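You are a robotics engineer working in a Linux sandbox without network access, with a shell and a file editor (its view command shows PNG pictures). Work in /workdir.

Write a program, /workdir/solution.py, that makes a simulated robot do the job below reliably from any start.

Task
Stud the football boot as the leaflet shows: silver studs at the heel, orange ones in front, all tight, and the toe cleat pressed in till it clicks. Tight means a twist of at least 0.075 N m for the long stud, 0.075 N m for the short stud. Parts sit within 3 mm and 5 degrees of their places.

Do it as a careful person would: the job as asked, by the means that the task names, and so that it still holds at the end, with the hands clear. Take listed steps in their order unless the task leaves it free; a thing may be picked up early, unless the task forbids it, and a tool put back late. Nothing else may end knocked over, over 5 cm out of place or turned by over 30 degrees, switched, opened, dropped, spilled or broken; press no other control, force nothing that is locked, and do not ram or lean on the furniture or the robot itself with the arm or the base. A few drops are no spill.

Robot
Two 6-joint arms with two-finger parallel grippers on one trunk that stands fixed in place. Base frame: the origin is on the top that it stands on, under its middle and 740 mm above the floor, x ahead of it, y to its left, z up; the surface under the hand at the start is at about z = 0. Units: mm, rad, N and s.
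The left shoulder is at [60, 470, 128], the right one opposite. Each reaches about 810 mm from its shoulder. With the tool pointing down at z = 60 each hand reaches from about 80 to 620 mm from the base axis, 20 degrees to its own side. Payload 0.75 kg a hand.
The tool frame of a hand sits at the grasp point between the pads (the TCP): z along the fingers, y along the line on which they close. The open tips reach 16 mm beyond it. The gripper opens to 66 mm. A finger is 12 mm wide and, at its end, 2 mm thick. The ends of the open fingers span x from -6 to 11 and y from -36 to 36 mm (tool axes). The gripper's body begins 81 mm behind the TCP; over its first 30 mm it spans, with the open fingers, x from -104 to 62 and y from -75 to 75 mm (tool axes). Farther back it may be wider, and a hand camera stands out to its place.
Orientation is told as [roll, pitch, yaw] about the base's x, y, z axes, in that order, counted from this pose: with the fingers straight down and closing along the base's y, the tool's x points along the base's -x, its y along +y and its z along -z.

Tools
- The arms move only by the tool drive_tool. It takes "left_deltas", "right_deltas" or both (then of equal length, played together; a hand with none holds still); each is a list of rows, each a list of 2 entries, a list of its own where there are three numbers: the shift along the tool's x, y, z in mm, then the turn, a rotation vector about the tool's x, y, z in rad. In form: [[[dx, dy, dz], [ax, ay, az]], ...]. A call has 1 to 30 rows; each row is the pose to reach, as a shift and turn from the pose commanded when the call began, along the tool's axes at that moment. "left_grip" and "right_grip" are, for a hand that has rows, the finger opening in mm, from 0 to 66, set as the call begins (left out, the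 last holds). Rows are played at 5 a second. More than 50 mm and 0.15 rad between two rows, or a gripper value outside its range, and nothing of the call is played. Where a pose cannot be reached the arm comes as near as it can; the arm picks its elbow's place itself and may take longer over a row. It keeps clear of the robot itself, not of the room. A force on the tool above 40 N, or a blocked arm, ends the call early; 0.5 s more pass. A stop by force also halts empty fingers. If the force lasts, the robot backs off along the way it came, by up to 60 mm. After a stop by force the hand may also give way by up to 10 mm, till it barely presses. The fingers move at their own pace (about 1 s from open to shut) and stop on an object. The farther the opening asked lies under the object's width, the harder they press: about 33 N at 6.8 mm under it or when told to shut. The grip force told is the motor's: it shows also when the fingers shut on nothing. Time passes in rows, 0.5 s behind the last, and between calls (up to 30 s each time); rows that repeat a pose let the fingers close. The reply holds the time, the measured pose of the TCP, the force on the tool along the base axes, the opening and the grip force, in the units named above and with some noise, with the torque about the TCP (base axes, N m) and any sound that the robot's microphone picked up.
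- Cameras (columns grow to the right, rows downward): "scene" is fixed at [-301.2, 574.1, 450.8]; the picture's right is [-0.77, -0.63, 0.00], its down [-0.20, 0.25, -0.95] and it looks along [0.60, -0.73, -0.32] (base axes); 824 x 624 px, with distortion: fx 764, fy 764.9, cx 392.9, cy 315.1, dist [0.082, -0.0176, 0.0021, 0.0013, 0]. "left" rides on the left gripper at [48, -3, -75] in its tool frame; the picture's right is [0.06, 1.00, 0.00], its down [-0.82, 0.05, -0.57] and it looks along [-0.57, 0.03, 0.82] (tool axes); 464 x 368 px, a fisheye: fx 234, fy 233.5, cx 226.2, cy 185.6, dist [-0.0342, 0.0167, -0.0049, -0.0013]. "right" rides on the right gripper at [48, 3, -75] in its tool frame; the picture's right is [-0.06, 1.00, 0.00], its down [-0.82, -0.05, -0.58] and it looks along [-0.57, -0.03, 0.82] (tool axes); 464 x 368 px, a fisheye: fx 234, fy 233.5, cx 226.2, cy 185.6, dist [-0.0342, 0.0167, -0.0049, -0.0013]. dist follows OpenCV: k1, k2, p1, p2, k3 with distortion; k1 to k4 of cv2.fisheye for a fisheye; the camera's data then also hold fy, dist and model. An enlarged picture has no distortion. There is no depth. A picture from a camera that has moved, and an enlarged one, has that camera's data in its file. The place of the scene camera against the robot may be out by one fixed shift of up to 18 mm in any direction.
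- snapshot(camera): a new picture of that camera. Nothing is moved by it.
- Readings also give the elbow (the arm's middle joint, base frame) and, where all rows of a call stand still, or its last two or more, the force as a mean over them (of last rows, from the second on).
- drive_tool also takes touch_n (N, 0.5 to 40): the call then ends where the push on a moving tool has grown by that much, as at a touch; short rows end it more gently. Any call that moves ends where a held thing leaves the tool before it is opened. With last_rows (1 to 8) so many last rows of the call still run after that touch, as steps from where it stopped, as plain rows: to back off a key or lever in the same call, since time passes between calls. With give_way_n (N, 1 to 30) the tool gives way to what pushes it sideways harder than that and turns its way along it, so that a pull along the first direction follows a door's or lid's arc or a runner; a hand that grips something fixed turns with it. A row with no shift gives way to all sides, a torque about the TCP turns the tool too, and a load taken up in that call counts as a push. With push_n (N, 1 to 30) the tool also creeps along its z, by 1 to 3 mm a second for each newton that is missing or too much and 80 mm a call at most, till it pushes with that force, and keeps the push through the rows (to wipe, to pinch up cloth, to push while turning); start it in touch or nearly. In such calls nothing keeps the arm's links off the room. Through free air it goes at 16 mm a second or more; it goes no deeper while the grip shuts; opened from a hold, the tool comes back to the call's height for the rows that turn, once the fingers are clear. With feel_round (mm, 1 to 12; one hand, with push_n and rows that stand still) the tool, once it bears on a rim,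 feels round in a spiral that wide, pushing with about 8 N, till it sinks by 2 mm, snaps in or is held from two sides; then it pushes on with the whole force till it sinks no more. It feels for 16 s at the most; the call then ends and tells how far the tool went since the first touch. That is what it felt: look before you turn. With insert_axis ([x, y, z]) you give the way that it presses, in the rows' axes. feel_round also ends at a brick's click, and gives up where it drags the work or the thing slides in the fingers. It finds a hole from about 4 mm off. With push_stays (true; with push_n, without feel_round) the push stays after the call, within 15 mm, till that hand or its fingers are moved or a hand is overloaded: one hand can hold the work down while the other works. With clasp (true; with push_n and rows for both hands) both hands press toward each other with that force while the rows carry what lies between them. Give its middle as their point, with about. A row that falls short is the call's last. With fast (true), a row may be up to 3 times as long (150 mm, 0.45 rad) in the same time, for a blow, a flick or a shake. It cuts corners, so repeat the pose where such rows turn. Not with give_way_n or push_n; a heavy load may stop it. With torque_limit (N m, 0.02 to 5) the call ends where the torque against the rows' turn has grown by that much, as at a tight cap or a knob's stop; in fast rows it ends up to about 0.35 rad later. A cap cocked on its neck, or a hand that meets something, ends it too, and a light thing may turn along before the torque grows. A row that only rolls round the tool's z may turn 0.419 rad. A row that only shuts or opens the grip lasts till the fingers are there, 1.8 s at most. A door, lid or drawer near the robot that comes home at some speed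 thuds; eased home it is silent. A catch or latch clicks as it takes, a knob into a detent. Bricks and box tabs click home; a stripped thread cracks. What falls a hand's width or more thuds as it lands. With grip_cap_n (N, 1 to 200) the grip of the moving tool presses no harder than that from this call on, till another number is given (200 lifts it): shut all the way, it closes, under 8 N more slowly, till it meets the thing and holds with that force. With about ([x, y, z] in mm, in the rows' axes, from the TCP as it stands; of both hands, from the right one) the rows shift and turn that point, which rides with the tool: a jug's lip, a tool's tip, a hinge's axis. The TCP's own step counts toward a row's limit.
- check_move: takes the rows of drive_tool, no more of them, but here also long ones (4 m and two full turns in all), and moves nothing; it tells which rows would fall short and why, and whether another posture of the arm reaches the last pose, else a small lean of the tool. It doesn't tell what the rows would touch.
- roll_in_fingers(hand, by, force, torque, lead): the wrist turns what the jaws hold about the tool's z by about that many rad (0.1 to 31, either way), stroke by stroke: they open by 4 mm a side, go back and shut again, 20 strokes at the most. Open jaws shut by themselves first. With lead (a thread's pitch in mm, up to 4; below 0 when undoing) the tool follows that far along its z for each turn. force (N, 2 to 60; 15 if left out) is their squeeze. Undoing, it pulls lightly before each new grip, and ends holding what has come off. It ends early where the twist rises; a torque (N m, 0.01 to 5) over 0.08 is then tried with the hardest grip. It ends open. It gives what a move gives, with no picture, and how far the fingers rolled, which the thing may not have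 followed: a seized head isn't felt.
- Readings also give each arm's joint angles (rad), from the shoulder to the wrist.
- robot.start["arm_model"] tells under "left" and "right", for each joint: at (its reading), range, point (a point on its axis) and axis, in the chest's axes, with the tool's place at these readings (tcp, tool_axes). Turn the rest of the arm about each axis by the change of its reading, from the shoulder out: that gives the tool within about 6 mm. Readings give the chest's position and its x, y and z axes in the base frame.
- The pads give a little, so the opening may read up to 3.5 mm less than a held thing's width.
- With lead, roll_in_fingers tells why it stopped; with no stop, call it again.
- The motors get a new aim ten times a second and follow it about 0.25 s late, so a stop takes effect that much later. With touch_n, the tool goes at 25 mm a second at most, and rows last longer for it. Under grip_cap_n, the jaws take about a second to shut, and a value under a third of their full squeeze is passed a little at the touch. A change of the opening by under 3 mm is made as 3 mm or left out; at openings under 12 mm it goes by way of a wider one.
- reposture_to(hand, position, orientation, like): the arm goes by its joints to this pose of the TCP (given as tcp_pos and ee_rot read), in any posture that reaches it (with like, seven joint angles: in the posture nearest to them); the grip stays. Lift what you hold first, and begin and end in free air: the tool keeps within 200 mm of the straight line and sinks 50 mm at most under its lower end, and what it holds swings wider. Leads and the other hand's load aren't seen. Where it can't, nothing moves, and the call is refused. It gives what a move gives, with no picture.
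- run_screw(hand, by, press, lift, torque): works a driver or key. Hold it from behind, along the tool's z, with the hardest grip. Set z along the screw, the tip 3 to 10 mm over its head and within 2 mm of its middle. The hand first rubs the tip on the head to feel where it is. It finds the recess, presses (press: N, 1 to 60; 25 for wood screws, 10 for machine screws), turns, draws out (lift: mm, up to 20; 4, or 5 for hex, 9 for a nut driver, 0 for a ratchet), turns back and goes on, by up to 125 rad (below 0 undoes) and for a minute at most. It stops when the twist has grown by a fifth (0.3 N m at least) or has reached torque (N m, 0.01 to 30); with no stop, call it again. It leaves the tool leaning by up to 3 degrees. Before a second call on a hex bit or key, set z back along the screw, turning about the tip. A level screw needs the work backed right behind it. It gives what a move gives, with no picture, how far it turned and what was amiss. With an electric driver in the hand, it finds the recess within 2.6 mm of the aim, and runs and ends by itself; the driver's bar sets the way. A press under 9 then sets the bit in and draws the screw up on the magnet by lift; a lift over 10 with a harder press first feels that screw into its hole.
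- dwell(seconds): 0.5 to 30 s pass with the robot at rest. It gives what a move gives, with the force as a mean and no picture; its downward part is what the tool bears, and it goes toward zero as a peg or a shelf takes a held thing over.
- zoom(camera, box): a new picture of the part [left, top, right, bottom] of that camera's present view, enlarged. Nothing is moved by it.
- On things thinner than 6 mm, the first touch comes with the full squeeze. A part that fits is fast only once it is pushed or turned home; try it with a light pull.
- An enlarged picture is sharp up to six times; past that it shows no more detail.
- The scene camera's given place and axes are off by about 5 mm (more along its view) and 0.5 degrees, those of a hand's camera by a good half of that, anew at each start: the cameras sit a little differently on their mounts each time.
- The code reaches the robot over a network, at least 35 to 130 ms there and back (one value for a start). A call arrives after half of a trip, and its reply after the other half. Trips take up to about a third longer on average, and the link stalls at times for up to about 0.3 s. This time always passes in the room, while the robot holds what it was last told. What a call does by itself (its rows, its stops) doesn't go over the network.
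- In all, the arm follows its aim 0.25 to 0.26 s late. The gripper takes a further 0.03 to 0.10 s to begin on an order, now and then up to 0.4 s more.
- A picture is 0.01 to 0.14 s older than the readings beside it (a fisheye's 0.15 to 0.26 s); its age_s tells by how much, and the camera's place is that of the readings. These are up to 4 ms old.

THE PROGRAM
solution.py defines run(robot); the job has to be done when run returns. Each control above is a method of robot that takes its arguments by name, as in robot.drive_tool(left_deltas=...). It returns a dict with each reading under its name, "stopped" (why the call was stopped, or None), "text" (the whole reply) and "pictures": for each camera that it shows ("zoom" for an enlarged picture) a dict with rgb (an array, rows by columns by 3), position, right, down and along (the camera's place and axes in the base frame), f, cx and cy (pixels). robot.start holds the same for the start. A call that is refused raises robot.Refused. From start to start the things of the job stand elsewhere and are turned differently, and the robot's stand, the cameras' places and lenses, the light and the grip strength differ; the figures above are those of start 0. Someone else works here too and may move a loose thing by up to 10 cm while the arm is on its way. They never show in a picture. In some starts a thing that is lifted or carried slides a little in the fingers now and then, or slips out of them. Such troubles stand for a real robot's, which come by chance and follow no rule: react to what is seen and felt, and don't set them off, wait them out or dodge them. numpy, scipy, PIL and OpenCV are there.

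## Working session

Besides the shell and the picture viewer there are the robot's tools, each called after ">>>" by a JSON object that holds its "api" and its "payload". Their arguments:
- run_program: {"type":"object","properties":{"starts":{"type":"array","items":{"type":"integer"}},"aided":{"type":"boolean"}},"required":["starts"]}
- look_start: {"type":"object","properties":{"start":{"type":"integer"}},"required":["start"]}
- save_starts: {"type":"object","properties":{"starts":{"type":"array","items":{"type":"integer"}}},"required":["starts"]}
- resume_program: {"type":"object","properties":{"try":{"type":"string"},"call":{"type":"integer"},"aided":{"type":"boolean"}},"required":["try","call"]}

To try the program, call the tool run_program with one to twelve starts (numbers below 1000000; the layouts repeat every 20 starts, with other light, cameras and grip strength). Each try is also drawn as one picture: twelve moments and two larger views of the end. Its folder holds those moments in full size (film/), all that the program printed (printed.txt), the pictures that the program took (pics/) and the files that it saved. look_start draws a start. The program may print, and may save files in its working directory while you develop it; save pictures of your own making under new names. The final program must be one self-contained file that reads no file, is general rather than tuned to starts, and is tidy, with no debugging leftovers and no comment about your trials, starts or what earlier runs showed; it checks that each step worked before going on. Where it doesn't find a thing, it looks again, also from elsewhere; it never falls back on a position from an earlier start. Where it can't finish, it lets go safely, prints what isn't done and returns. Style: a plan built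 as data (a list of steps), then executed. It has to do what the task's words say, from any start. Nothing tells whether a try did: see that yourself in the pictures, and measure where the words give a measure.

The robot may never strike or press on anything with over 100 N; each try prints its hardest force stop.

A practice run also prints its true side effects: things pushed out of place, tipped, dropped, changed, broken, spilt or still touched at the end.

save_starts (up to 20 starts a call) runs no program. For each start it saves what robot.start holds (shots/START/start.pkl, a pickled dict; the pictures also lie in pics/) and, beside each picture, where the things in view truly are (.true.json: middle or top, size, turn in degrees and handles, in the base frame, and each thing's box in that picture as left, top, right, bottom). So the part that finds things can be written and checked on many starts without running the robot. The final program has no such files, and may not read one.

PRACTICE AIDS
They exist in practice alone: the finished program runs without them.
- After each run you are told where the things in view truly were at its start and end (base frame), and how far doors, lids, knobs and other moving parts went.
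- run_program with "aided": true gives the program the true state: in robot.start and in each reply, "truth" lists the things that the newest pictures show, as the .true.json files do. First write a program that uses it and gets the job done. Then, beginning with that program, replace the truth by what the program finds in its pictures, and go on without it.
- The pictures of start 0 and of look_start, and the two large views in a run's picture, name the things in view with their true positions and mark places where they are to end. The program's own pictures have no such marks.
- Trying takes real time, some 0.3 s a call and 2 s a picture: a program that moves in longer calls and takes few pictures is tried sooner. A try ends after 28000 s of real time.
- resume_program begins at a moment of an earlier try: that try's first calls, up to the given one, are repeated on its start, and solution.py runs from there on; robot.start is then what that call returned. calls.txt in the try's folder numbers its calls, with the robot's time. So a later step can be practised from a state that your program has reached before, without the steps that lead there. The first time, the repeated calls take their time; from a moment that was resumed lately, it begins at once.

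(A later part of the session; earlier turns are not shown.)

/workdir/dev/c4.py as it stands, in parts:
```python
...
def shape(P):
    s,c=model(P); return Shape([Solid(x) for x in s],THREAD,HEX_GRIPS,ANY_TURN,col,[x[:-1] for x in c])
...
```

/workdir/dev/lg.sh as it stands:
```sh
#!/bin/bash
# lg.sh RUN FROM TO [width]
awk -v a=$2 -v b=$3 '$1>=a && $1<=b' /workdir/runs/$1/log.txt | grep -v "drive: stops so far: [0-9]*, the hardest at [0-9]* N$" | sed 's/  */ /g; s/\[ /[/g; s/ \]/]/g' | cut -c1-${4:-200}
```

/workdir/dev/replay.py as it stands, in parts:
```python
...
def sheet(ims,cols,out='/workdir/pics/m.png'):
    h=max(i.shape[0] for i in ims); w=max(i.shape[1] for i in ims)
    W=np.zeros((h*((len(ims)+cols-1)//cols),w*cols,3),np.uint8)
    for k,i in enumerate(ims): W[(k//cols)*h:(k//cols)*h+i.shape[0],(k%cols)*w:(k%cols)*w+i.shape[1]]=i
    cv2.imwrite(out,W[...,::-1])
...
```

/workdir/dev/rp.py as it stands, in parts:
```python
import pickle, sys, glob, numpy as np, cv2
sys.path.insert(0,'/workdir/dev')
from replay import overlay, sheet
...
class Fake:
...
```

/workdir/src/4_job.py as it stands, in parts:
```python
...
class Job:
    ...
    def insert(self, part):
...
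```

>>> {"api": "run_program", "payload": {"starts": [125,119,118,111,100,103,107,112,114,116,117,113]}}

```text
start 125: the program ran to its end; ended at 1284 s after 796 calls; force stops 0; side effects: none; picture: runs/022_start125/film.png
truly, at the start (base frame, mm): mounted football boot middle [194.0, 45.0, 85.0], turned 85.0 degrees; long stud middle [244.0, 227.0, 25.0], turned -88.0 degrees; long stud middle [184.0, 225.0, 25.0], turned -88.0 degrees; short stud middle [272.0, -192.0, 23.0], turned -88.0 degrees; short stud middle [217.0, -194.0, 23.0], turned -88.0 degrees; short stud middle [274.0, -247.0, 23.0], turned -88.0 degrees; short stud middle [219.0, -249.0, 23.0], turned -88.0 degrees; toe cleat middle [163.0, -223.0, 24.0], turned -88.0 degrees; stud kit board middle [221.0, 11.0, 10.0], turned -88.0 degrees; stud leaflet middle [520.0, 26.0, 133.0], turned -92.0 degrees
truly, at the end (base frame, mm): mounted football boot middle [195.0, 46.0, 85.0], turned 85.0 degrees; long stud middle [166.0, -48.0, 168.0], turned -80.0 degrees; long stud middle [208.0, -52.0, 168.0], turned -81.0 degrees; short stud middle [166.0, 71.0, 166.0], turned -5.0 degrees; short stud middle [228.0, 65.0, 166.0], turned 146.0 degrees; short stud middle [173.0, 120.0, 166.0], turned -95.0 degrees; short stud middle [235.0, 114.0, 166.0], turned 144.0 degrees; toe cleat middle [210.0, 157.0, 164.0], turned -95.0 degrees
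screw orange stud: the left hand does not get to its place
 796 1284.4 END real 1978.91

start 119: the program ran to its end; ended at 1379 s after 940 calls; force stops 0; side effects: none; picture: runs/022_start119/film.png
truly, at the start (base frame, mm): mounted football boot middle [240.0, 109.0, 85.0], turned -57.0 degrees; long stud middle [298.0, 287.0, 25.0], turned -88.0 degrees; long stud middle [238.0, 285.0, 25.0], turned -88.0 degrees; short stud middle [325.0, -133.0, 23.0], turned -88.0 degrees; short stud middle [270.0, -134.0, 23.0], turned -88.0 degrees; short stud middle [327.0, -188.0, 23.0], turned -88.0 degrees; short stud middle [272.0, -189.0, 23.0], turned -88.0 degrees; toe cleat middle [216.0, -164.0, 24.0], turned -88.0 degrees; stud kit board middle [274.0, 71.0, 10.0], turned -88.0 degrees; stud leaflet middle [571.0, 65.0, 133.0], turned -90.0 degrees
truly, at the end (base frame, mm): mounted football boot middle [242.0, 108.0, 85.0], turned -57.0 degrees; long stud middle [207.0, 200.0, 168.0], turned -42.0 degrees; long stud middle [171.0, 177.0, 168.0], turned 137.0 degrees; short stud middle [252.0, 30.0, 166.0], turned 152.0 degrees; short stud middle [228.0, 73.0, 166.0], turned -162.0 degrees; short stud middle [304.0, 64.0, 166.0], turned -102.0 degrees; short stud middle [279.0, 107.0, 166.0], turned 122.0 degrees; toe cleat middle [314.0, -458.0, 10.0], turned -75.0 degrees
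insert toe cleat: the toe cleat has not gone into its place
insert toe cleat: the toe cleat has not gone into its place
insert toe cleat: the toe cleat has not gone into its place
insert toe cleat: the toe cleat has not gone into its place
insert toe cleat: the toe cleat has not gone into its place
insert toe cleat: the toe cleat has not gone into its place
insert toe cleat: the toe cleat has not gone into its place
insert toe cleat: the toe cleat has not gone into its place
insert toe cleat: the toe cleat has not gone into its place
Not done: one silver stud is fastened but not checked.
Not done: one silver stud is fastened but not checked.
Not done: one orange stud is fastened but not checked.
Not done: one orange stud is fastened but not checked.
Not done: one orange stud is fastened but not checked.
Not done: one orange stud is fastened but not checked.
Not done: one toe cleat is not put in.
 940 1379.4 END real 2283.90

start 118: the program ran to its end; ended at 1279 s after 800 calls; force stops 0; side effects: none; picture: runs/022_start118/film.png
truly, at the start (base frame, mm): mounted football boot middle [233.0, -57.0, 83.0], turned 162.0 degrees; long stud middle [305.0, 190.0, 25.0], turned -90.0 degrees; long stud middle [245.0, 190.0, 25.0], turned -90.0 degrees; short stud middle [320.0, -230.0, 23.0], turned -90.0 degrees; short stud middle [265.0, -230.0, 23.0], turned -90.0 degrees; short stud middle [320.0, -285.0, 23.0], turned -90.0 degrees; short stud middle [265.0, -285.0, 23.0], turned -90.0 degrees; toe cleat middle [210.0, -257.0, 24.0], turned -90.0 degrees; stud kit board middle [275.0, -25.0, 10.0], turned -90.0 degrees; stud leaflet middle [570.0, -19.0, 133.0], turned -92.0 degrees
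truly, at the end (base frame, mm): mounted football boot middle [231.0, -56.0, 83.0], turned 163.0 degrees; long stud middle [328.0, -64.0, 168.0], turned -152.0 degrees; long stud middle [316.0, -104.0, 168.0], turned 28.0 degrees; short stud middle [200.0, -79.0, 164.0], turned 119.0 degrees; short stud middle [153.0, -62.0, 164.0], turned -78.0 degrees; short stud middle [218.0, -20.0, 165.0], turned 88.0 degrees; short stud middle [171.0, -3.0, 164.0], turned 162.0 degrees; toe cleat middle [125.0, -18.0, 162.0], turned -17.0 degrees
insert silver stud: the boot is not where it was
insert silver stud: the boot is not where it was
insert silver stud: the boot is not where it was
insert silver stud: the boot is not where it was
insert silver stud: the boot is not where it was
 800 1279.3 END real 2004.68

start 111: the program ran to its end; ended at 1126 s after 720 calls; force stops 0; side effects: none; picture: runs/022_start111/film.png
truly, at the start (base frame, mm): mounted football boot middle [224.0, -97.0, 83.0], turned -179.0 degrees; long stud middle [301.0, 191.0, 25.0], turned -89.0 degrees; long stud middle [241.0, 191.0, 25.0], turned -89.0 degrees; short stud middle [321.0, -228.0, 23.0], turned -89.0 degrees; short stud middle [266.0, -229.0, 23.0], turned -89.0 degrees; short stud middle [322.0, -283.0, 23.0], turned -89.0 degrees; short stud middle [267.0, -284.0, 23.0], turned -89.0 degrees; toe cleat middle [212.0, -257.0, 24.0], turned -89.0 degrees; stud kit board middle [274.0, -24.0, 10.0], turned -89.0 degrees; stud leaflet middle [573.0, -44.0, 133.0], turned -89.0 degrees
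truly, at the end (base frame, mm): mounted football boot middle [222.0, -96.0, 83.0], turned -180.0 degrees; long stud middle [317.0, -75.0, 168.0], turned -135.0 degrees; long stud middle [317.0, -117.0, 168.0], turned 165.0 degrees; short stud middle [149.0, -124.0, 164.0], turned 75.0 degrees; short stud middle [199.0, -127.0, 164.0], turned 30.0 degrees; short stud middle [149.0, -62.0, 164.0], turned 119.0 degrees; short stud middle [199.0, -65.0, 164.0], turned 149.0 degrees; toe cleat middle [109.0, -90.0, 162.0], turned 0.0 degrees
 720 1126.4 END real 1811.88

start 100: the program ran to its end; ended at 1150 s after 734 calls; force stops 0; side effects: none; picture: runs/022_start100/film.png
truly, at the start (base frame, mm): mounted football boot middle [220.0, 5.0, 85.0], turned -65.0 degrees; long stud middle [255.0, 240.0, 25.0], turned -90.0 degrees; long stud middle [195.0, 240.0, 25.0], turned -90.0 degrees; short stud middle [270.0, -180.0, 23.0], turned -90.0 degrees; short stud middle [215.0, -180.0, 23.0], turned -90.0 degrees; short stud middle [270.0, -235.0, 23.0], turned -90.0 degrees; short stud middle [215.0, -235.0, 23.0], turned -90.0 degrees; toe cleat middle [160.0, -208.0, 24.0], turned -90.0 degrees; stud kit board middle [225.0, 25.0, 10.0], turned -90.0 degrees; stud leaflet middle [520.0, 25.0, 133.0], turned -90.0 degrees
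truly, at the end (base frame, mm): mounted football boot middle [221.0, 6.0, 85.0], turned -65.0 degrees; long stud middle [199.0, 102.0, 168.0], turned -50.0 degrees; long stud middle [161.0, 85.0, 168.0], turned -155.0 degrees; short stud middle [220.0, -73.0, 166.0], turned 40.0 degrees; short stud middle [202.0, -27.0, 166.0], turned 10.0 degrees; short stud middle [276.0, -47.0, 166.0], turned -35.0 degrees; short stud middle [258.0, -1.0, 166.0], turned -65.0 degrees; toe cleat middle [262.0, -97.0, 164.0], turned -65.0 degrees
 734 1149.7 END real 1843.43

start 103: the program ran to its end; ended at 1133 s after 725 calls; force stops 0; side effects: none; picture: runs/022_start103/film.png
truly, at the start (base frame, mm): mounted football boot middle [212.0, -1.0, 85.0], turned -112.0 degrees; long stud middle [255.0, 190.0, 25.0], turned -90.0 degrees; long stud middle [195.0, 190.0, 25.0], turned -90.0 degrees; short stud middle [270.0, -230.0, 23.0], turned -90.0 degrees; short stud middle [215.0, -230.0, 23.0], turned -90.0 degrees; short stud middle [270.0, -285.0, 23.0], turned -90.0 degrees; short stud middle [215.0, -285.0, 23.0], turned -90.0 degrees; toe cleat middle [160.0, -257.0, 24.0], turned -90.0 degrees; stud kit board middle [225.0, -25.0, 10.0], turned -90.0 degrees; stud leaflet middle [520.0, -25.0, 133.0], turned -90.0 degrees
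truly, at the end (base frame, mm): mounted football boot middle [212.0, -1.0, 85.0], turned -112.0 degrees; long stud middle [228.0, 96.0, 168.0], turned 37.0 degrees; long stud middle [267.0, 81.0, 168.0], turned -22.0 degrees; short stud middle [212.0, -78.0, 166.0], turned 142.0 degrees; short stud middle [154.0, -55.0, 166.0], turned -37.0 degrees; short stud middle [233.0, -33.0, 166.0], turned -98.0 degrees; short stud middle [175.0, -10.0, 166.0], turned -142.0 degrees; toe cleat middle [165.0, -102.0, 164.0], turned -112.0 degrees
 725 1133.1 END real 1849.39

start 107: the program ran to its end; ended at 1281 s after 818 calls; force stops 0; side effects: none; picture: runs/022_start107/film.png
truly, at the start (base frame, mm): mounted football boot middle [307.0, -52.0, 85.0], turned 18.0 degrees; long stud middle [355.0, 240.0, 25.0], turned -90.0 degrees; long stud middle [295.0, 240.0, 25.0], turned -90.0 degrees; short stud middle [370.0, -180.0, 23.0], turned -90.0 degrees; short stud middle [315.0, -180.0, 23.0], turned -90.0 degrees; short stud middle [370.0, -235.0, 23.0], turned -90.0 degrees; short stud middle [315.0, -235.0, 23.0], turned -90.0 degrees; toe cleat middle [260.0, -207.0, 24.0], turned -90.0 degrees; stud kit board middle [325.0, 25.0, 10.0], turned -90.0 degrees; stud leaflet middle [619.0, 40.0, 133.0], turned -90.0 degrees
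truly, at the end (base frame, mm): mounted football boot middle [307.0, -52.0, 85.0], turned 18.0 degrees; long stud middle [209.0, -61.0, 168.0], turned 153.0 degrees; long stud middle [222.0, -101.0, 168.0], turned -13.0 degrees; short stud middle [338.0, -75.0, 166.0], turned 137.0 degrees; short stud middle [386.0, -63.0, 166.0], turned 122.0 degrees; short stud middle [319.0, -16.0, 166.0], turned 2.0 degrees; short stud middle [367.0, -4.0, 166.0], turned -133.0 degrees; toe cleat middle [465.0, 142.0, 10.0], turned 55.0 degrees
press toe cleat: the right hand does not get to its place
press toe cleat: the toe cleat does not stand in its place
inspect orange stud: the orange stud is not home
Not done: one toe cleat is not found.
 818 1280.5 END real 1941.24

start 112: the program ran to its end; ended at 1157 s after 731 calls; force stops 0; side effects: none; picture: runs/022_start112/film.png
truly, at the start (base frame, mm): mounted football boot middle [302.0, 94.0, 85.0], turned -141.0 degrees; long stud middle [355.0, 290.0, 25.0], turned -90.0 degrees; long stud middle [295.0, 290.0, 25.0], turned -90.0 degrees; short stud middle [370.0, -130.0, 23.0], turned -90.0 degrees; short stud middle [315.0, -130.0, 23.0], turned -90.0 degrees; short stud middle [370.0, -185.0, 23.0], turned -90.0 degrees; short stud middle [315.0, -185.0, 23.0], turned -90.0 degrees; toe cleat middle [260.0, -157.0, 24.0], turned -90.0 degrees; stud kit board middle [325.0, 75.0, 10.0], turned -90.0 degrees; stud leaflet middle [620.0, 75.0, 133.0], turned -90.0 degrees
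truly, at the end (base frame, mm): mounted football boot middle [304.0, 92.0, 85.0], turned -141.0 degrees; long stud middle [365.0, 169.0, 168.0], turned 69.0 degrees; long stud middle [392.0, 136.0, 168.0], turned 129.0 degrees; short stud middle [266.0, 25.0, 166.0], turned 143.0 degrees; short stud middle [227.0, 73.0, 166.0], turned 174.0 degrees; short stud middle [307.0, 54.0, 166.0], turned -156.0 degrees; short stud middle [267.0, 102.0, 166.0], turned -171.0 degrees; toe cleat middle [214.0, 26.0, 164.0], turned 41.0 degrees
 731 1157.1 END real 1777.76

start 114: the program ran to its end; ended at 1337 s after 948 calls; force stops 0; side effects: none; picture: runs/022_start114/film.png
truly, at the start (base frame, mm): mounted football boot middle [258.0, 37.0, 85.0], turned -5.0 degrees; long stud middle [305.0, 190.0, 25.0], turned -90.0 degrees; long stud middle [245.0, 190.0, 25.0], turned -90.0 degrees; short stud middle [320.0, -230.0, 23.0], turned -90.0 degrees; short stud middle [265.0, -230.0, 23.0], turned -90.0 degrees; short stud middle [320.0, -285.0, 23.0], turned -90.0 degrees; short stud middle [265.0, -285.0, 23.0], turned -90.0 degrees; toe cleat middle [210.0, -257.0, 24.0], turned -90.0 degrees; stud kit board middle [275.0, -25.0, 10.0], turned -90.0 degrees; stud leaflet middle [570.0, -25.0, 133.0], turned -90.0 degrees
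truly, at the end (base frame, mm): mounted football boot middle [259.0, 37.0, 84.0], turned -5.0 degrees; long stud middle [164.0, 66.0, 166.0], turned -5.0 degrees; long stud middle [160.0, 24.0, 166.0], turned -110.0 degrees; short stud middle [277.0, 4.0, 165.0], turned -156.0 degrees; short stud middle [326.0, -3.0, 166.0], turned 99.0 degrees; short stud middle [282.0, 66.0, 165.0], turned -123.0 degrees; short stud middle [332.0, 59.0, 166.0], turned -125.0 degrees; toe cleat middle [271.0, 452.0, 10.0], turned 99.0 degrees
insert toe cleat: no place for the toe cleat is in reach
insert toe cleat: the toe cleat has not gone into its place
insert toe cleat: the toe cleat has not gone into its place
insert toe cleat: the toe cleat has not gone into its place
insert toe cleat: the toe cleat has not gone into its place
insert toe cleat: the toe cleat has not gone into its place
insert toe cleat: the toe cleat has not gone into its place
insert toe cleat: the toe cleat has not gone into its place
Not done: one silver stud is fastened but not checked.
Not done: one silver stud is fastened but not checked.
Not done: one orange stud is fastened but not checked.
Not done: one orange stud is fastened but not checked.
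Not done: one orange stud is fastened but not checked.
Not done: one orange stud is fastened but not checked.
Not done: one toe cleat is not put in.
 948 1337.2 END real 2143.36

start 116: the program ran to its end; ended at 1464 s after 947 calls; force stops 1, the hardest at 40 N; side effects: none; picture: runs/022_start116/film.png
truly, at the start (base frame, mm): mounted football boot middle [219.0, 7.0, 85.0], turned 46.0 degrees; long stud middle [255.0, 190.0, 25.0], turned -90.0 degrees; long stud middle [195.0, 190.0, 25.0], turned -90.0 degrees; short stud middle [270.0, -230.0, 23.0], turned -90.0 degrees; short stud middle [215.0, -230.0, 23.0], turned -90.0 degrees; short stud middle [270.0, -285.0, 23.0], turned -90.0 degrees; short stud middle [215.0, -285.0, 23.0], turned -90.0 degrees; toe cleat middle [160.0, -257.0, 24.0], turned -90.0 degrees; stud leaflet middle [520.0, -25.0, 133.0], turned -90.0 degrees; stud kit board middle [225.0, -25.0, 10.0], turned -90.0 degrees
truly, at the end (base frame, mm): mounted football boot middle [221.0, 6.0, 85.0], turned 46.0 degrees; long stud middle [139.0, -49.0, 168.0], turned -45.0 degrees; long stud middle [169.0, -78.0, 168.0], turned 149.0 degrees; short stud middle [259.0, 0.0, 166.0], turned -119.0 degrees; short stud middle [215.0, 43.0, 166.0], turned -179.0 degrees; short stud middle [296.0, 33.0, 166.0], turned 1.0 degrees; short stud middle [251.0, 76.0, 166.0], turned 15.0 degrees; toe cleat middle [304.0, 81.0, 164.0], turned -131.0 degrees
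insert toe cleat: the toe cleat has not gone into its place
inspect toe cleat: the toe cleat is not home
inspect toe cleat: the toe cleat is not home
inspect toe cleat: the toe cleat is not home
inspect toe cleat: the toe cleat is not home
inspect toe cleat: the toe cleat is not home
inspect toe cleat: the toe cleat is not home
inspect toe cleat: the toe cleat is not home
inspect toe cleat: the toe cleat is not home
inspect toe cleat: the toe cleat is not home
Not done: one toe cleat is not fastened.
 947 1464.2 END real 2163.67

start 117: the program ran to its end; ended at 1180 s after 759 calls; force stops 0; side effects: none; picture: runs/022_start117/film.png
truly, at the start (base frame, mm): mounted football boot middle [249.0, -11.0, 83.0], turned -171.0 degrees; long stud middle [305.0, 190.0, 25.0], turned -90.0 degrees; long stud middle [245.0, 190.0, 25.0], turned -90.0 degrees; short stud middle [320.0, -230.0, 23.0], turned -90.0 degrees; short stud middle [265.0, -230.0, 23.0], turned -90.0 degrees; short stud middle [320.0, -285.0, 23.0], turned -90.0 degrees; short stud middle [265.0, -285.0, 23.0], turned -90.0 degrees; toe cleat middle [210.0, -257.0, 24.0], turned -90.0 degrees; stud kit board middle [275.0, -25.0, 10.0], turned -90.0 degrees; stud leaflet middle [570.0, 49.0, 133.0], turned -88.0 degrees
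truly, at the end (base frame, mm): mounted football boot middle [248.0, -10.0, 83.0], turned -171.0 degrees; long stud middle [339.0, 26.0, 168.0], turned -21.0 degrees; long stud middle [346.0, -16.0, 168.0], turned 39.0 degrees; short stud middle [181.0, -49.0, 164.0], turned 129.0 degrees; short stud middle [230.0, -44.0, 165.0], turned -37.0 degrees; short stud middle [171.0, 12.0, 164.0], turned 128.0 degrees; short stud middle [221.0, 17.0, 165.0], turned 160.0 degrees; toe cleat middle [136.0, -21.0, 162.0], turned 9.0 degrees
 759 1180.4 END real 1836.35

start 113: the program ran to its end; ended at 1241 s after 770 calls; force stops 0; side effects: none; picture: runs/022_start113/film.png
truly, at the start (base frame, mm): mounted football boot middle [277.0, 84.0, 85.0], turned 9.0 degrees; long stud middle [305.0, 190.0, 25.0], turned -90.0 degrees; long stud middle [245.0, 190.0, 25.0], turned -90.0 degrees; short stud middle [320.0, -230.0, 23.0], turned -90.0 degrees; short stud middle [265.0, -230.0, 23.0], turned -90.0 degrees; short stud middle [320.0, -285.0, 23.0], turned -90.0 degrees; short stud middle [265.0, -285.0, 23.0], turned -90.0 degrees; toe cleat middle [210.0, -257.0, 24.0], turned -90.0 degrees; stud kit board middle [275.0, -25.0, 10.0], turned -90.0 degrees; stud leaflet middle [570.0, -26.0, 133.0], turned -88.0 degrees
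truly, at the end (base frame, mm): mounted football boot middle [279.0, 82.0, 85.0], turned 8.0 degrees; long stud middle [181.0, 90.0, 168.0], turned -155.0 degrees; long stud middle [187.0, 48.0, 168.0], turned -142.0 degrees; short stud middle [305.0, 55.0, 166.0], turned -52.0 degrees; short stud middle [355.0, 58.0, 166.0], turned 127.0 degrees; short stud middle [297.0, 116.0, 166.0], turned -37.0 degrees; short stud middle [346.0, 120.0, 166.0], turned -53.0 degrees; toe cleat middle [390.0, 91.0, 164.0], turned 8.0 degrees
 770 1240.5 END real 1979.00
```

```bash
cd /workdir; n=$(grep "INSERT toe" runs/022_start119/log.txt | head -1 | awk '{print $1}'); dev/lg.sh 022_start119 $n $((n+48)) 175 | grep -v "renew" | sed 's/ sag .*//'
```

```text
 660 1100.3 INSERT toe cleat
 660 1100.3 off_seat [309.91 -134.79]
 660 1100.3 off_seat [309.91 -134.79]
 660 1100.3 off_seat [289.33 -134.79]
 660 1100.3 off_seat [289.33 -134.79]
 660 1100.3 route toe cleat ('right', array([4.18, 0. , 17.72, 180. , 8.]), 11.7)
 660 1100.3 FETCH toe cleat right hand 
 663 1109.1 track r kit board True share 0.98 n 196 step [1.41 -1.35 -0.33] pose [278. 76.69 -0.1 2.39 0.01]
 665 1111.3 track r kit board True share 0.98 n 184 step [0.89 0.43 0.5] pose [278.02 76.7 -0.1 2.4 0.01]
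 667 1113.4 track r kit board True share 0.91 n 190 step [0.82 0.59 0.16] pose [277.96 76.65 -0.1 2.38 0.02]
 668 1113.4 measure toe cleat share 0.79 step [0.33 0.33 1.42 -0.19 0.06 0.17] local [-64.67 -232.17 21.42 0.17 0.2] in tool [-3.2 0.41 40.09] []
 670 1117.2 trim r [-0.77 0.42 -0.99]
 670 1117.2 settle r [-0.77 0.42 -0.99]
 671 1117.2 measure toe cleat share 0.62 step [0.34 -0.07 -1.09 0.05 0.04 0.04] local [-64.33 -232.24 20.33 0.21 0.06] in tool [0.59 -0.53 18.07] []
 672 1118.8 trim r [-1.12 0.47 0.2]
 673 1120.0 trim r [-0.37 0.8 0.11]
 673 1120.0 settle r [-0.37 0.8 0.11]
 674 1121.7 grip (0.6999999999999993, 4) q7 0.93 F [0.5, 1.6, -0.3] T [-0.12, 0.0, 0.05] gap 10.90 33.30
 676 1124.5 measure toe cleat share 0.80 step [-0.7 0.03 0.86 -0.13 9.43 -0.17] local [2.49 0.03 17.37 -179.82 1.43] in tool [2.49 0.03 17.37] []
 676 1124.5 LODGE toe cleat 
 678 1126.3 track r kit board True share 1.00 n 159 step [0.51 -1.14 -0.22] pose [278. 76.7 -0.1 2.39 0.02]
 680 1129.2 measure toe cleat share 0.82 step [-0.29 -0.07 0.05 -0.08 2.07 0.07] local [2.78 -0.04 17.32 -179.88 3.5] in tool [2.78 -0.04 17.32] []
 681 1129.2 track r kit board True share 1.00 n 106 step [1.61 0.76 1.76] pose [278.28 76.87 -0.1 2.43 0.02]
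 683 1132.9 trim r [-0.18 1.84 1.27]
 684 1134.1 trim r [-0.63 -0.26 -1.04]
 685 1135.3 trim r [0.49 0.3 0.14]
 685 1135.3 settle r [0.49 0.3 0.14]
 686 1135.3 track r kit board True share 1.00 n 99 step [0.1 0.44 0.68] pose [278.4 76.94 -0.11 2.45 0.02]
 686 1135.3 off_seat [0.56 8.28]
 687 1137.4 trim r [0.87 2.06 6.22]
 688 1137.4 track r kit board True share 1.00 n 99 step [0.31 0.27 0.37] pose [278.43 76.96 -0.11 2.46 0.02]
 689 1137.4 measure toe cleat share 0.81 step [-0.24 -0.06 0.31 -0.15 1.5 0.1] local [3. -0.1 16.99 -179.98 5.] in tool [3. -0.1 16.99] []
 689 1137.4 off_seat [1.92 7.76]
 689 1137.4 !! SETBACK the toe cleat has not gone into its place
 689 1137.4 RECOVER
 690 1140.6 INSERT toe cleat
 690 1140.6 LODGE toe cleat 
 692 1144.0 track r boot True share 0.95 n 283 step [0.73 -0.15 -0.61] pose [246.13 113.73 163.68 -56.29 0.17]
 694 1145.8 measure toe cleat share 0.82 step [0.01 0.06 -0.23 0.06 0.92 0.02] local [3.01 -0.04 17.23 -179.99 5.92] in tool [3.01 -0.04 17.23] []
 695 1145.8 track r boot True share 0.94 n 294 step [-0.05 0.27 -0.12] pose [246.32 114.01 163.68 -56.25 0.18]
 697 1149.6 trim r [-0.56 0.27 1.67]
 698 1151.0 trim r [-0.58 -0.39 0.63]
 699 1152.4 trim r [-0.07 -0.14 0.66]
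 699 1152.4 settle r [-0.07 -0.14 0.66]
 700 1152.4 track r boot True share 0.89 n 300 step [-0.2 -0.3 0.09] pose [246.23 113.96 163.68 -56.23 0.18]
 700 1152.4 off_seat [0.36 8.48]
 701 1154.5 trim r [-0.44 -0.18 1.28]
 702 1154.5 track r boot True share 0.88 n 290 step [0.11 -0.05 -0.17] pose [246.19 113.84 163.68 -56.23 0.17]
 703 1154.5 measure toe cleat share 0.82 step [-0.08 0.02 0.02 0.02 0.56 0.02] local [3.08 -0.02 17.19 179.99 6.48] in tool [3.08 -0.02 17.19] []
 703 1154.5 off_seat [0.52 2.72]
 704 1156.4 trim r [-0.71 0.1 3.75]
 705 1156.4 track r boot True share 0.90 n 291 step [-0.51 -0.03 1.14] pose [246.07 113.84 163.69 -56.23 0.18]
 706 1156.4 measure toe cleat share 0.82 step [-0.07 0.01 0.04 -0.01 0.29 0.03] local [3.15 -0.01 17.14 179.96 6.77] in tool [3.15 -0.01 17.14] []
 706 1156.4 off_seat [0.62 3.39]
 707 1158.5 trim r [-0.16 -0.42 2.65]
 708 1158.5 track r boot True share 0.91 n 292 step [0.41 0.22 -0.93] pose [246.14 113.74 163.68 -56.23 0.18]
```

```bash
cd /workdir && n=$(grep "INSERT toe" runs/022_start107/log.txt | head -1 | awk '{print $1}'); dev/lg.sh 022_start107 $n $((n+62)) 175 | grep -v "renew" | sed 's/ sag .*//'
```

```text
 676 1063.8 INSERT toe cleat
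 676 1063.8 off_seat [143.62 -134.92]
 676 1063.8 off_seat [143.62 -134.92]
 676 1063.8 off_seat [153.71 -134.92]
 676 1063.8 off_seat [153.71 -134.92]
 676 1063.8 route toe cleat ('right', array([0. , -5.91, 17.65, 90. , 15.]), 24.9)
 676 1063.8 FETCH toe cleat right hand 
 679 1073.8 track r kit board True share 0.95 n 221 step [0.14 -0.84 -1.21] pose [327.02 19.56 -0.04 -0.61 0.1]
 681 1075.9 track r kit board True share 0.95 n 212 step [0.34 -0.31 -0.31] pose [327.19 19.57 -0.04 -0.6 0.1]
 683 1077.8 track r kit board True share 0.93 n 211 step [-0.33 0.04 0.59] pose [327.51 19.54 -0.06 -0.56 0.12]
 684 1077.8 measure toe cleat share 0.51 step [0.35 -1.03 2.16 -0.52 -0.11 0.02] local [-64.65 -233.53 22.16 0.02 0.53] in tool [-6.04 1.14 40.49] []
 684 1077.8 measure toe cleat share 0.72 step [-0.61 -1.67 -3.69 -2.97 1.37 -0.4] local [-65.61 -234.17 16.31 -0.44 3.27] in tool [-8.17 0.18 45.97] []
 686 1084.4 trim r [0.74 1.12 3.72]
 687 1086.0 trim r [0.68 0.65 3.66]
 688 1087.5 trim r [1.44 0.61 3.53]
 690 1090.3 trim r [1.4 0.75 3.23]
 690 1090.3 settle r [1.4 0.75 3.23]
 691 1090.3 measure toe cleat share 0.53 step [3.01 0.24 -2.57 -0.27 0.04 0.48] local [-62.59 -233.96 13.74 0.04 0.27] in tool [-0.97 1.48 24.06] []
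 691 1090.3 measure toe cleat share 0.60 step [2.14 0.1 -2.7 -1.21 -0.22 0.59] local [-63.46 -234.09 13.6 0.16 1.23] in tool [-1.14 0.61 24.14] []
 692 1094.5 grip (13.899999999999999, 4) q7 2.18 F [-2.1, -4.9, 13.7] T [-0.1, 0.26, 0.04] gap 23.80 30.00
 694 1097.4 measure toe cleat share 0.85 step [-0.09 0.87 -1.87 1.67 0.1 0.26] local [1.5 -0.09 20.61 89.77 13.33] in tool [1.5 -0.09 20.61] []
 694 1097.4 LODGE toe cleat 
 697 1108.4 track r boot True share 0.92 n 151 step [1.11 -0.33 -0.44] pose [308.93 -55.35 162.4 17.2 0.12]
 699 1109.9 measure toe cleat share 0.90 step [-0. 0. -0.34 0.34 0.01 -0.02] local [1.42 -0.09 20.95 89.8 12.99] in tool [1.42 -0.09 20.95] []
 700 1109.9 track r boot True share 0.87 n 100 step [-0.68 -0.38 0.43] pose [308.87 -55.44 162.42 17.17 0.12]
 702 1113.6 trim r [-0.18 -0.33 -0.3]
 702 1113.6 settle r [-0.18 -0.33 -0.3]
 703 1113.6 track r boot True share 0.84 n 90 step [0.63 -0.28 0.97] pose [309.04 -55.47 162.43 17.19 0.12]
 703 1113.6 off_seat [0.91 6.4]
 704 1115.1 trim r [0.46 0.89 0.1]
 705 1116.3 trim r [-1.03 -0.94 0.71]
 706 1117.5 trim r [-0.05 0.05 0.32]
 706 1117.5 settle r [-0.05 0.05 0.32]
 707 1117.5 track r boot True share 0.89 n 74 step [0.56 -0.15 0.37] pose [309.31 -55.24 162.44 17.18 0.12]
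 707 1117.5 off_seat [0.66 7.91]
 708 1119.4 trim r [0.52 0.43 -0.4]
 709 1119.4 track r boot True share 0.74 n 54 step [-0.31 0.07 -0.14] pose [309.35 -55.2 162.44 17.19 0.12]
 710 1119.4 measure toe cleat share 0.90 step [-0.02 -0.05 0.13 -0.36 0.03 -0.03] local [1.4 -0.1 20.82 89.83 13.35] in tool [1.4 -0.1 20.82] []
 710 1119.4 off_seat [0.93 1.47]
 711 1123.2 push False q7 -2.46 F [-0.3, 0.4, 31.4] T [-0.35, 0.06, -0.07] gap 23.80 30.20
 712 1124.4 drive: heard: thud
 712 1124.4 grip (36.9,) q7 -2.46 F [2.4, 5.8, 25.4] T [-0.51, -0.11, -0.02] gap 36.30 0.00
 715 1129.4 PRESS toe cleat
 717 1135.4 track r boot True share 0.91 n 338 step [0.62 -1.13 -0.03] pose [310.19 -55.44 162.45 17.19 0.11]
 719 1137.3 track r boot True share 0.92 n 357 step [-0.86 0.14 0.65] pose [310.18 -55.5 162.48 17.17 0.1]
 720 1137.3 measure toe cleat share 0.90 step [-2.82 1.06 0.62 -0.02 -0.06 0.29] local [112.16 -3.78 -1.28 -89.71 0.06] in tool [-5.42 2.36 32.11] []
 722 1140.4 trim r [-0.42 0.44 2.15]
 723 1141.6 trim r [0.52 -0.13 -1.85]
 724 1142.8 trim r [0.24 -0.35 -1.54]
 725 1144.0 trim r [0.77 0.62 -5.06]
 726 1145.7 trim r [0.08 0.08 8.36]
 726 1145.7 !! SETBACK the right hand does not get to its place
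 726 1145.7 RECOVER
 727 1147.9 PRESS toe cleat
 729 1149.1 track r boot True share 0.91 n 367 step [1.38 0.61 0.16] pose [311.59 -55.04 162.47 17.17 0.05]
 731 1151.1 track r boot True share 0.90 n 374 step [-0.7 0.19 -2.84] pose [311.24 -55.21 162.44 17.17 0.07]
 732 1151.1 measure toe cleat share 0.58 step [-0.1 0.96 0.27 -0.02 -0. -0.25] local [113.12 -3.68 -1.01 -89.96 0.02] in tool [-1.73 -0.53 36.84] []
 732 1151.1 measure toe cleat share 0.58 step [-0.1 0.96 0.27 -0.02 -0. -0.26] local [113.12 -3.68 -1.01 -89.97 0.02] in tool [-1.73 -0.53 36.84] []
 732 1151.1 !! SETBACK the toe cleat does not stand in its place
 732 1151.1 RECOVER
 733 1155.3 SEEK toe cleat
 735 1156.4 track r boot True share 0.88 n 442 step [0.15 -0.22 2.16] pose [311.57 -55.71 162.51 17.09 0.06]
 737 1158.5 track r boot True share 0.87 n 445 step [-0.34 -0.16 -1.95] pose [311.05 -55.86 162.49 17.17 0.08]
 738 1158.5 measure toe cleat share 0.28 step [-2.73 -2.53 -0. 0.02 -0.07 0.02] local [113.63 -9.33 -1.9 90.02 0.08] in tool [-4.09 -3.6 39.63] []
 738 1158.5 measure toe cleat share 0.28 step [-2.6 -2.71 -0.35 -0.03 -0.03 -0.03] local [113.81 -9.2 -2.25 89.97 0.04] in tool [-4.25 -3.58 40.01] []
 738 1158.5 !! SETBACK the toe cleat does not stand in its place
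```

```bash
cd /workdir && cat > dev/zs.py <<'E'
"""zs.py RUN call,call ... [RUN call,...]: the logged pictures, plain"""
import sys; sys.path.insert(0,'/workdir/dev')
from rp import *
ims=[]
for run,calls in zip(sys.argv[1::2],sys.argv[2::2]):
    F=Fake(run)
    for i in map(int,calls.split(',')):
        im=cv2.imread(F.files[i])[...,::-1].copy(); im=cv2.resize(im,(400,int(400*im.shape[0]/im.shape[1]))); cv2.putText(im,f'{run[-3:]}:{i}',(5,18),0,.6,(255,255,0),2); ims.append(im)
sheet(ims,4)
E
python dev/rp.py 022_start119 668,671,676,680,689,703,706,709 - 0.85 | tail -1; cp pics/m.png pics/m1.png
```

```text
shown
```

```bash
cd /workdir && python dev/rp.py 022_start107 684,691,694,709,710,719,720,732 - 0.85 | tail -1; cp pics/m.png pics/m2.png
```

```text
shown
```

View /workdir/pics/m1.png

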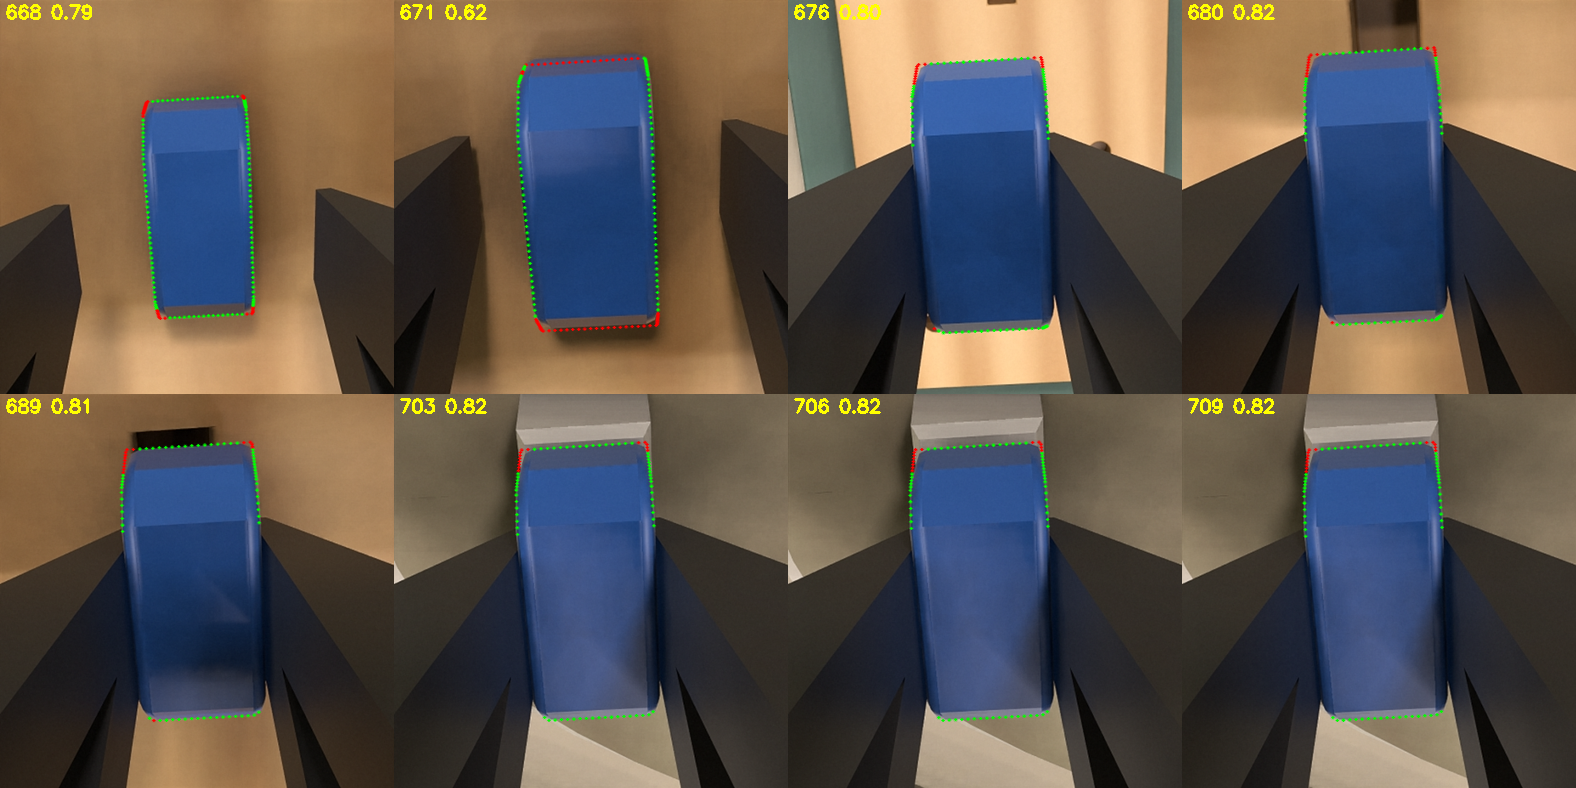

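View /workdir/pics/m2.png

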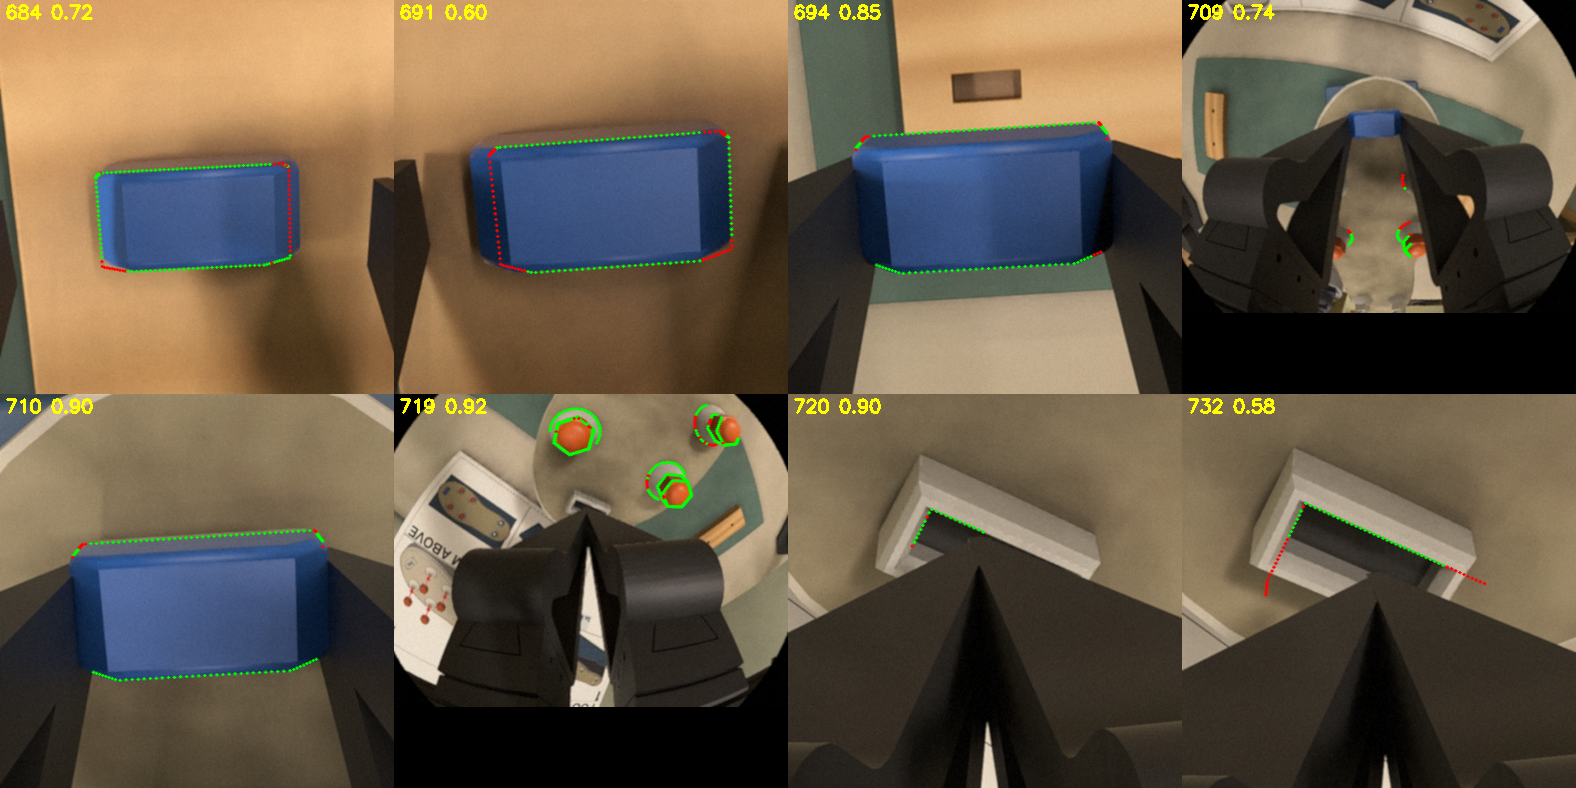

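```bash
cd /workdir && for s in 114 116; do n=$(grep "INSERT toe" runs/022_start$s/log.txt | head -1 | awk '{print $1}'); dev/lg.sh 022_start$s $n $((n+75)) 150 | grep -v "renew\|trim\|settle\|kit board" | head -44 | sed 's/in tool.*//'; echo; done; grep "measure toe\|off_seat" runs/022_start116/log.txt | tail -4 | cut -c1-170
```

```text
 668 1062.0 INSERT toe cleat
 668 1062.0 off_seat [302.42 -132.25]
 668 1062.0 off_seat [302.42 -132.25]
 668 1062.0 off_seat [301.72 -132.25]
 668 1062.0 off_seat [301.72 -132.25]
 668 1062.0 route toe cleat ('right', array([5.91, 0. , 17.65, 180. , 15.]), 11.7)
 668 1062.0 FETCH toe cleat right hand 
 676 1074.2 measure toe cleat share 0.96 step [0.64 0.26 -1.51 -0.31 0.24 0.22] local [-64.36 -232.24 18.49 0.22 0.39] 
 678 1076.4 measure toe cleat share 0.91 step [0.05 -0.09 0.4 -0.27 0.02 -0.01] local [-64.32 -232.33 18.89 0.22 0.27] 
 679 1078.3 grip (0.6999999999999993, 4) q7 0.67 F [0.6, -0.2, -0.2] T [-0.02, 0.03, 0.0] gap 10.90 25.70
 681 1081.1 measure toe cleat share 0.80 step [-1.24 0. 0.8 -0.35 6.15 0.06] local [2.54 0. 18.13 179.95 8.86] 
 681 1081.1 LODGE toe cleat 
 683 1087.4 track r boot True share 0.88 n 241 step [0.08 -0.57 -1.42] pose [259.62 39.9 163.26 -4.35 0.75]
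 685 1089.4 measure toe cleat share 0.90 step [0.9 -0.18 -1.14 -0.18 -5.33 -0.15] local [1.48 -0.19 19.11 -179.94 14.19] 
 686 1089.4 track r boot True share 0.91 n 278 step [0.34 -0.24 -0.43] pose [259.58 39.78 163.27 -4.34 0.76]
 693 1098.6 track r boot True share 0.85 n 295 step [0.08 -0.45 -0.27] pose [259.55 39.59 163.25 -4.32 0.77]
 693 1098.6 off_seat [0.66 8.38]
 695 1100.6 track r boot True share 0.86 n 303 step [0.18 -0.07 -0.15] pose [259.6 39.48 163.22 -4.31 0.77]
 696 1100.6 measure toe cleat share 0.94 step [0.06 -0.04 -0.02 -0.15 -0.63 -0.09] local [1.42 -0.23 19.12 -179.86 14.82] 
 696 1100.6 off_seat [1.34 4.25]
 697 1102.2 grip (23.7,) q7 -1.75 F [0.8, 5.6, 3.1] T [-0.16, 0.02, -0.06] gap 23.90 0.10
 699 1106.6 INSERT toe cleat
 699 1106.6 off_seat [25. 5.]
 699 1106.6 off_seat [25. 5.]
 699 1106.6 off_seat [0. 5.]
 699 1106.6 off_seat [0. 5.]
 699 1106.6 route toe cleat ('left', array([-0.37, 0. , 18.36, -0. , 8.]), 11.7)
 699 1106.6 FETCH toe cleat left hand 
 703 1120.2 track l boot True share 0.70 n 231 step [2.82 0.55 -1.78] pose [261.41 39.03 162.62 -4.65 0.72]
 705 1121.6 track l boot True share 0.83 n 238 step [-0.09 -0.4 1.1] pose [261.98 38.7 162.62 -4.73 0.67]
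 706 1121.6 measure toe cleat share 0.97 step [-0.68 -0.49 -0.41 -0.37 -0.13 1.09] local [-19.32 0.49 -3.61 -178.91 0.4] 
 710 1126.5 measure toe cleat share 0.97 step [0.12 0.41 -0.27 -0.04 -0. -0.28] local [-19.43 0.07 -3.88 -179.19 0.04] 
 712 1129.7 grip (0.6999999999999993, 4) q7 -1.21 F [1.3, -3.0, 0.5] T [-0.13, -0.06, -0.04] gap 10.90 26.10
 714 1131.7 measure toe cleat share 0.94 step [-0.04 0.01 0.61 -0.06 4.31 0.09] local [2.8 -0.01 17.53 -0.09 3.7] 
 714 1131.7 LODGE toe cleat 
 714 1131.7 !! SETBACK no place for the toe cleat is in reach
 714 1131.7 RECOVER
 714 1131.7 INSERT toe cleat
 714 1131.7 LODGE toe cleat 
 716 1133.1 track l boot True share 0.90 n 96 step [-0.62 -1.04 0.22] pose [260.7 38.03 162.62 -4.19 0.7]
 718 1135.0 measure toe cleat share 0.95 step [0.03 -0.03 0.2 -0.08 0.76 0.1] local [2.82 0.02 17.32 -0.19 2.94] 
 719 1135.0 track l boot True share 0.79 n 80 step [0.58 -0.2 -1.09] pose [260.78 37.83 162.6 -4.26 0.71]
 724 1140.6 track l boot True share 0.93 n 81 step [0.16 -0.16 0.09] pose [260.89 37.81 162.59 -4.25 0.7]
 724 1140.6 off_seat [0.26 7.8]

 688 1114.9 INSERT toe cleat
 688 1114.9 off_seat [234.06 -132.43]
 688 1114.9 off_seat [234.06 -132.43]
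 688 1114.9 off_seat [254.25 -132.43]
 688 1114.9 off_seat [254.25 -132.43]
 688 1114.9 route toe cleat ('right', array([0. , -7.67, 17.35, 90. , 22.]), 24.9)
 688 1114.9 FETCH toe cleat right hand 
 696 1130.4 measure toe cleat share 0.82 step [0.01 -0.47 -0.54 -0.15 -0.01 0.1] local [-64.99 -232.97 19.46 0.1 0.15] 
 699 1135.0 drive: right hand out of reach, approached as far as the arm can: row 1 (row 1: the arm would meet the robot's body; short by 3.0 mm and 0
 700 1135.8 drive: right hand out of reach, approached as far as the arm can: row 1 (row 1: the arm would meet the robot's body; short by 5.0 mm and 0
 701 1136.5 drive: right hand out of reach, approached as far as the arm can: row 1 (row 1: the arm would meet the robot's body; short by 5.0 mm and 0
 702 1136.5 measure toe cleat share 0.76 step [0.59 0.11 -0.55 0.22 -0.02 0.06] local [-64.4 -232.86 18.91 0.16 0.22] 
 703 1137.5 drive: right hand out of reach, approached as far as the arm can: row 1 (row 1: the arm would meet the robot's body; short by 5.0 mm and 0
 704 1138.3 drive: right hand out of reach, approached as far as the arm can: row 1 (row 1: the arm would meet the robot's body; short by 5.0 mm and 0
 705 1139.0 drive: right hand out of reach, approached as far as the arm can: row 1 (row 1: the arm would meet the robot's body; short by 6.0 mm and 0
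 706 1139.8 drive: right hand out of reach, approached as far as the arm can: row 1 (row 1: the arm would meet the robot's body; short by 5.0 mm and 0
 707 1140.5 drive: right hand out of reach, approached as far as the arm can: row 1 (row 1: the arm would meet the robot's body; short by 5.0 mm and 0
 708 1141.3 drive: right hand out of reach, approached as far as the arm can: row 1 (row 1: the arm would meet the robot's body; short by 5.0 mm and 0
 709 1143.0 grip (13.899999999999999, 4) q7 2.24 F [0.4, 0.7, 0.0] T [0.09, -0.13, -0.02] gap 23.80 32.50
 711 1145.8 measure toe cleat share 0.92 step [-0.25 1.24 -2.63 2.18 0.03 0.07] local [0.78 -0.25 21.86 89.94 19.82] 
 711 1145.8 LODGE toe cleat 
 714 1157.4 track r boot True share 0.94 n 239 step [0.15 -0.99 -1.21] pose [219.35 5.23 161.18 45.34 0.26]
 716 1159.2 measure toe cleat share 0.95 step [-0.08 -0.05 0.24 -0.57 0.18 -0.16] local [0.81 -0.33 21.62 90.15 20.39] 
 717 1159.2 track r boot True share 0.85 n 107 step [-0.44 0.03 -0.45] pose [219.38 5.11 161.16 45.34 0.26]
 723 1169.1 !! SETBACK the right hand does not get to its place
 724 1169.1 track r boot True share 0.95 n 83 step [0. -0.07 0.5] pose [219.43 5.08 161.17 45.31 0.26]
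 724 1169.1 off_seat [3.59 3.23]
 726 1171.1 track r boot True share 0.91 n 53 step [-0.02 -0.05 -0.5] pose [219.54 5.04 161.15 45.33 0.27]
 726 1171.1 off_seat [0.72 8.97]
 728 1173.3 track r boot True share 0.93 n 73 step [0.78 -0.11 0.45] pose [219.64 5.07 161.14 45.37 0.28]
 729 1173.3 measure toe cleat share 0.93 step [0.07 -0.07 -0.01 -0.09 0.1 0.07] local [0.74 -0.26 21.6 90.12 20.48] 
 729 1173.3 off_seat [2.06 0.97]
 729 1173.3 !! SETBACK the toe cleat has not gone into its place
 729 1173.3 RECOVER
 730 1175.6 INSERT toe cleat
 730 1175.6 LODGE toe cleat 
 732 1176.7 track r boot True share 0.88 n 137 step [-0.72 0.33 1.3] pose [219.25 5.27 161.18 45.18 0.27]
 734 1178.6 measure toe cleat share 0.97 step [-0.11 0.08 -0.01 0.19 0.19 -0.12] local [0.81 -0.37 21.63 90.3 20.29] 
 735 1178.6 track r boot True share 0.92 n 96 step [0.15 -0.27 -1.51] pose [219.36 5.25 161.16 45.23 0.27]
 741 1186.6 track r boot True share 0.94 n 51 step [-0.58 -0.21 0.04] pose [219.51 5.03 161.16 45.25 0.27]
 741 1186.6 off_seat [1.15 8.11]
 745 1190.8 track r boot True share 0.94 n 51 step [0.21 -0. -1.01] pose [219.68 5. 161.14 45.24 0.28]
 745 1190.8 off_seat [0.19 8.51]
 747 1192.7 track r boot True share 0.94 n 65 step [0.6 -0.27 1.76] pose [219.71 5.17 161.16 45.3 0.28]

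 929 1439.0    off_seat [2.23 3.39]
 935 1444.6    measure toe cleat share 0.90 step [-0.12 -0.06 -0.16  1.97  0.29  0.01] local [111.07  -8.71   0.32 -88.52   1.99] in tool [ 0.38  1.08 40.67] []
 945 1458.4    measure toe cleat share 0.84 step [ 0.29  0.    0.55 -0.32 -0.24  0.1 ] local [111.08  -9.01   0.87 -88.42   0.4 ] in tool [ 0.26 -0.36 40.3 ] []
 945 1458.4    off_seat [2.41 3.77]
```

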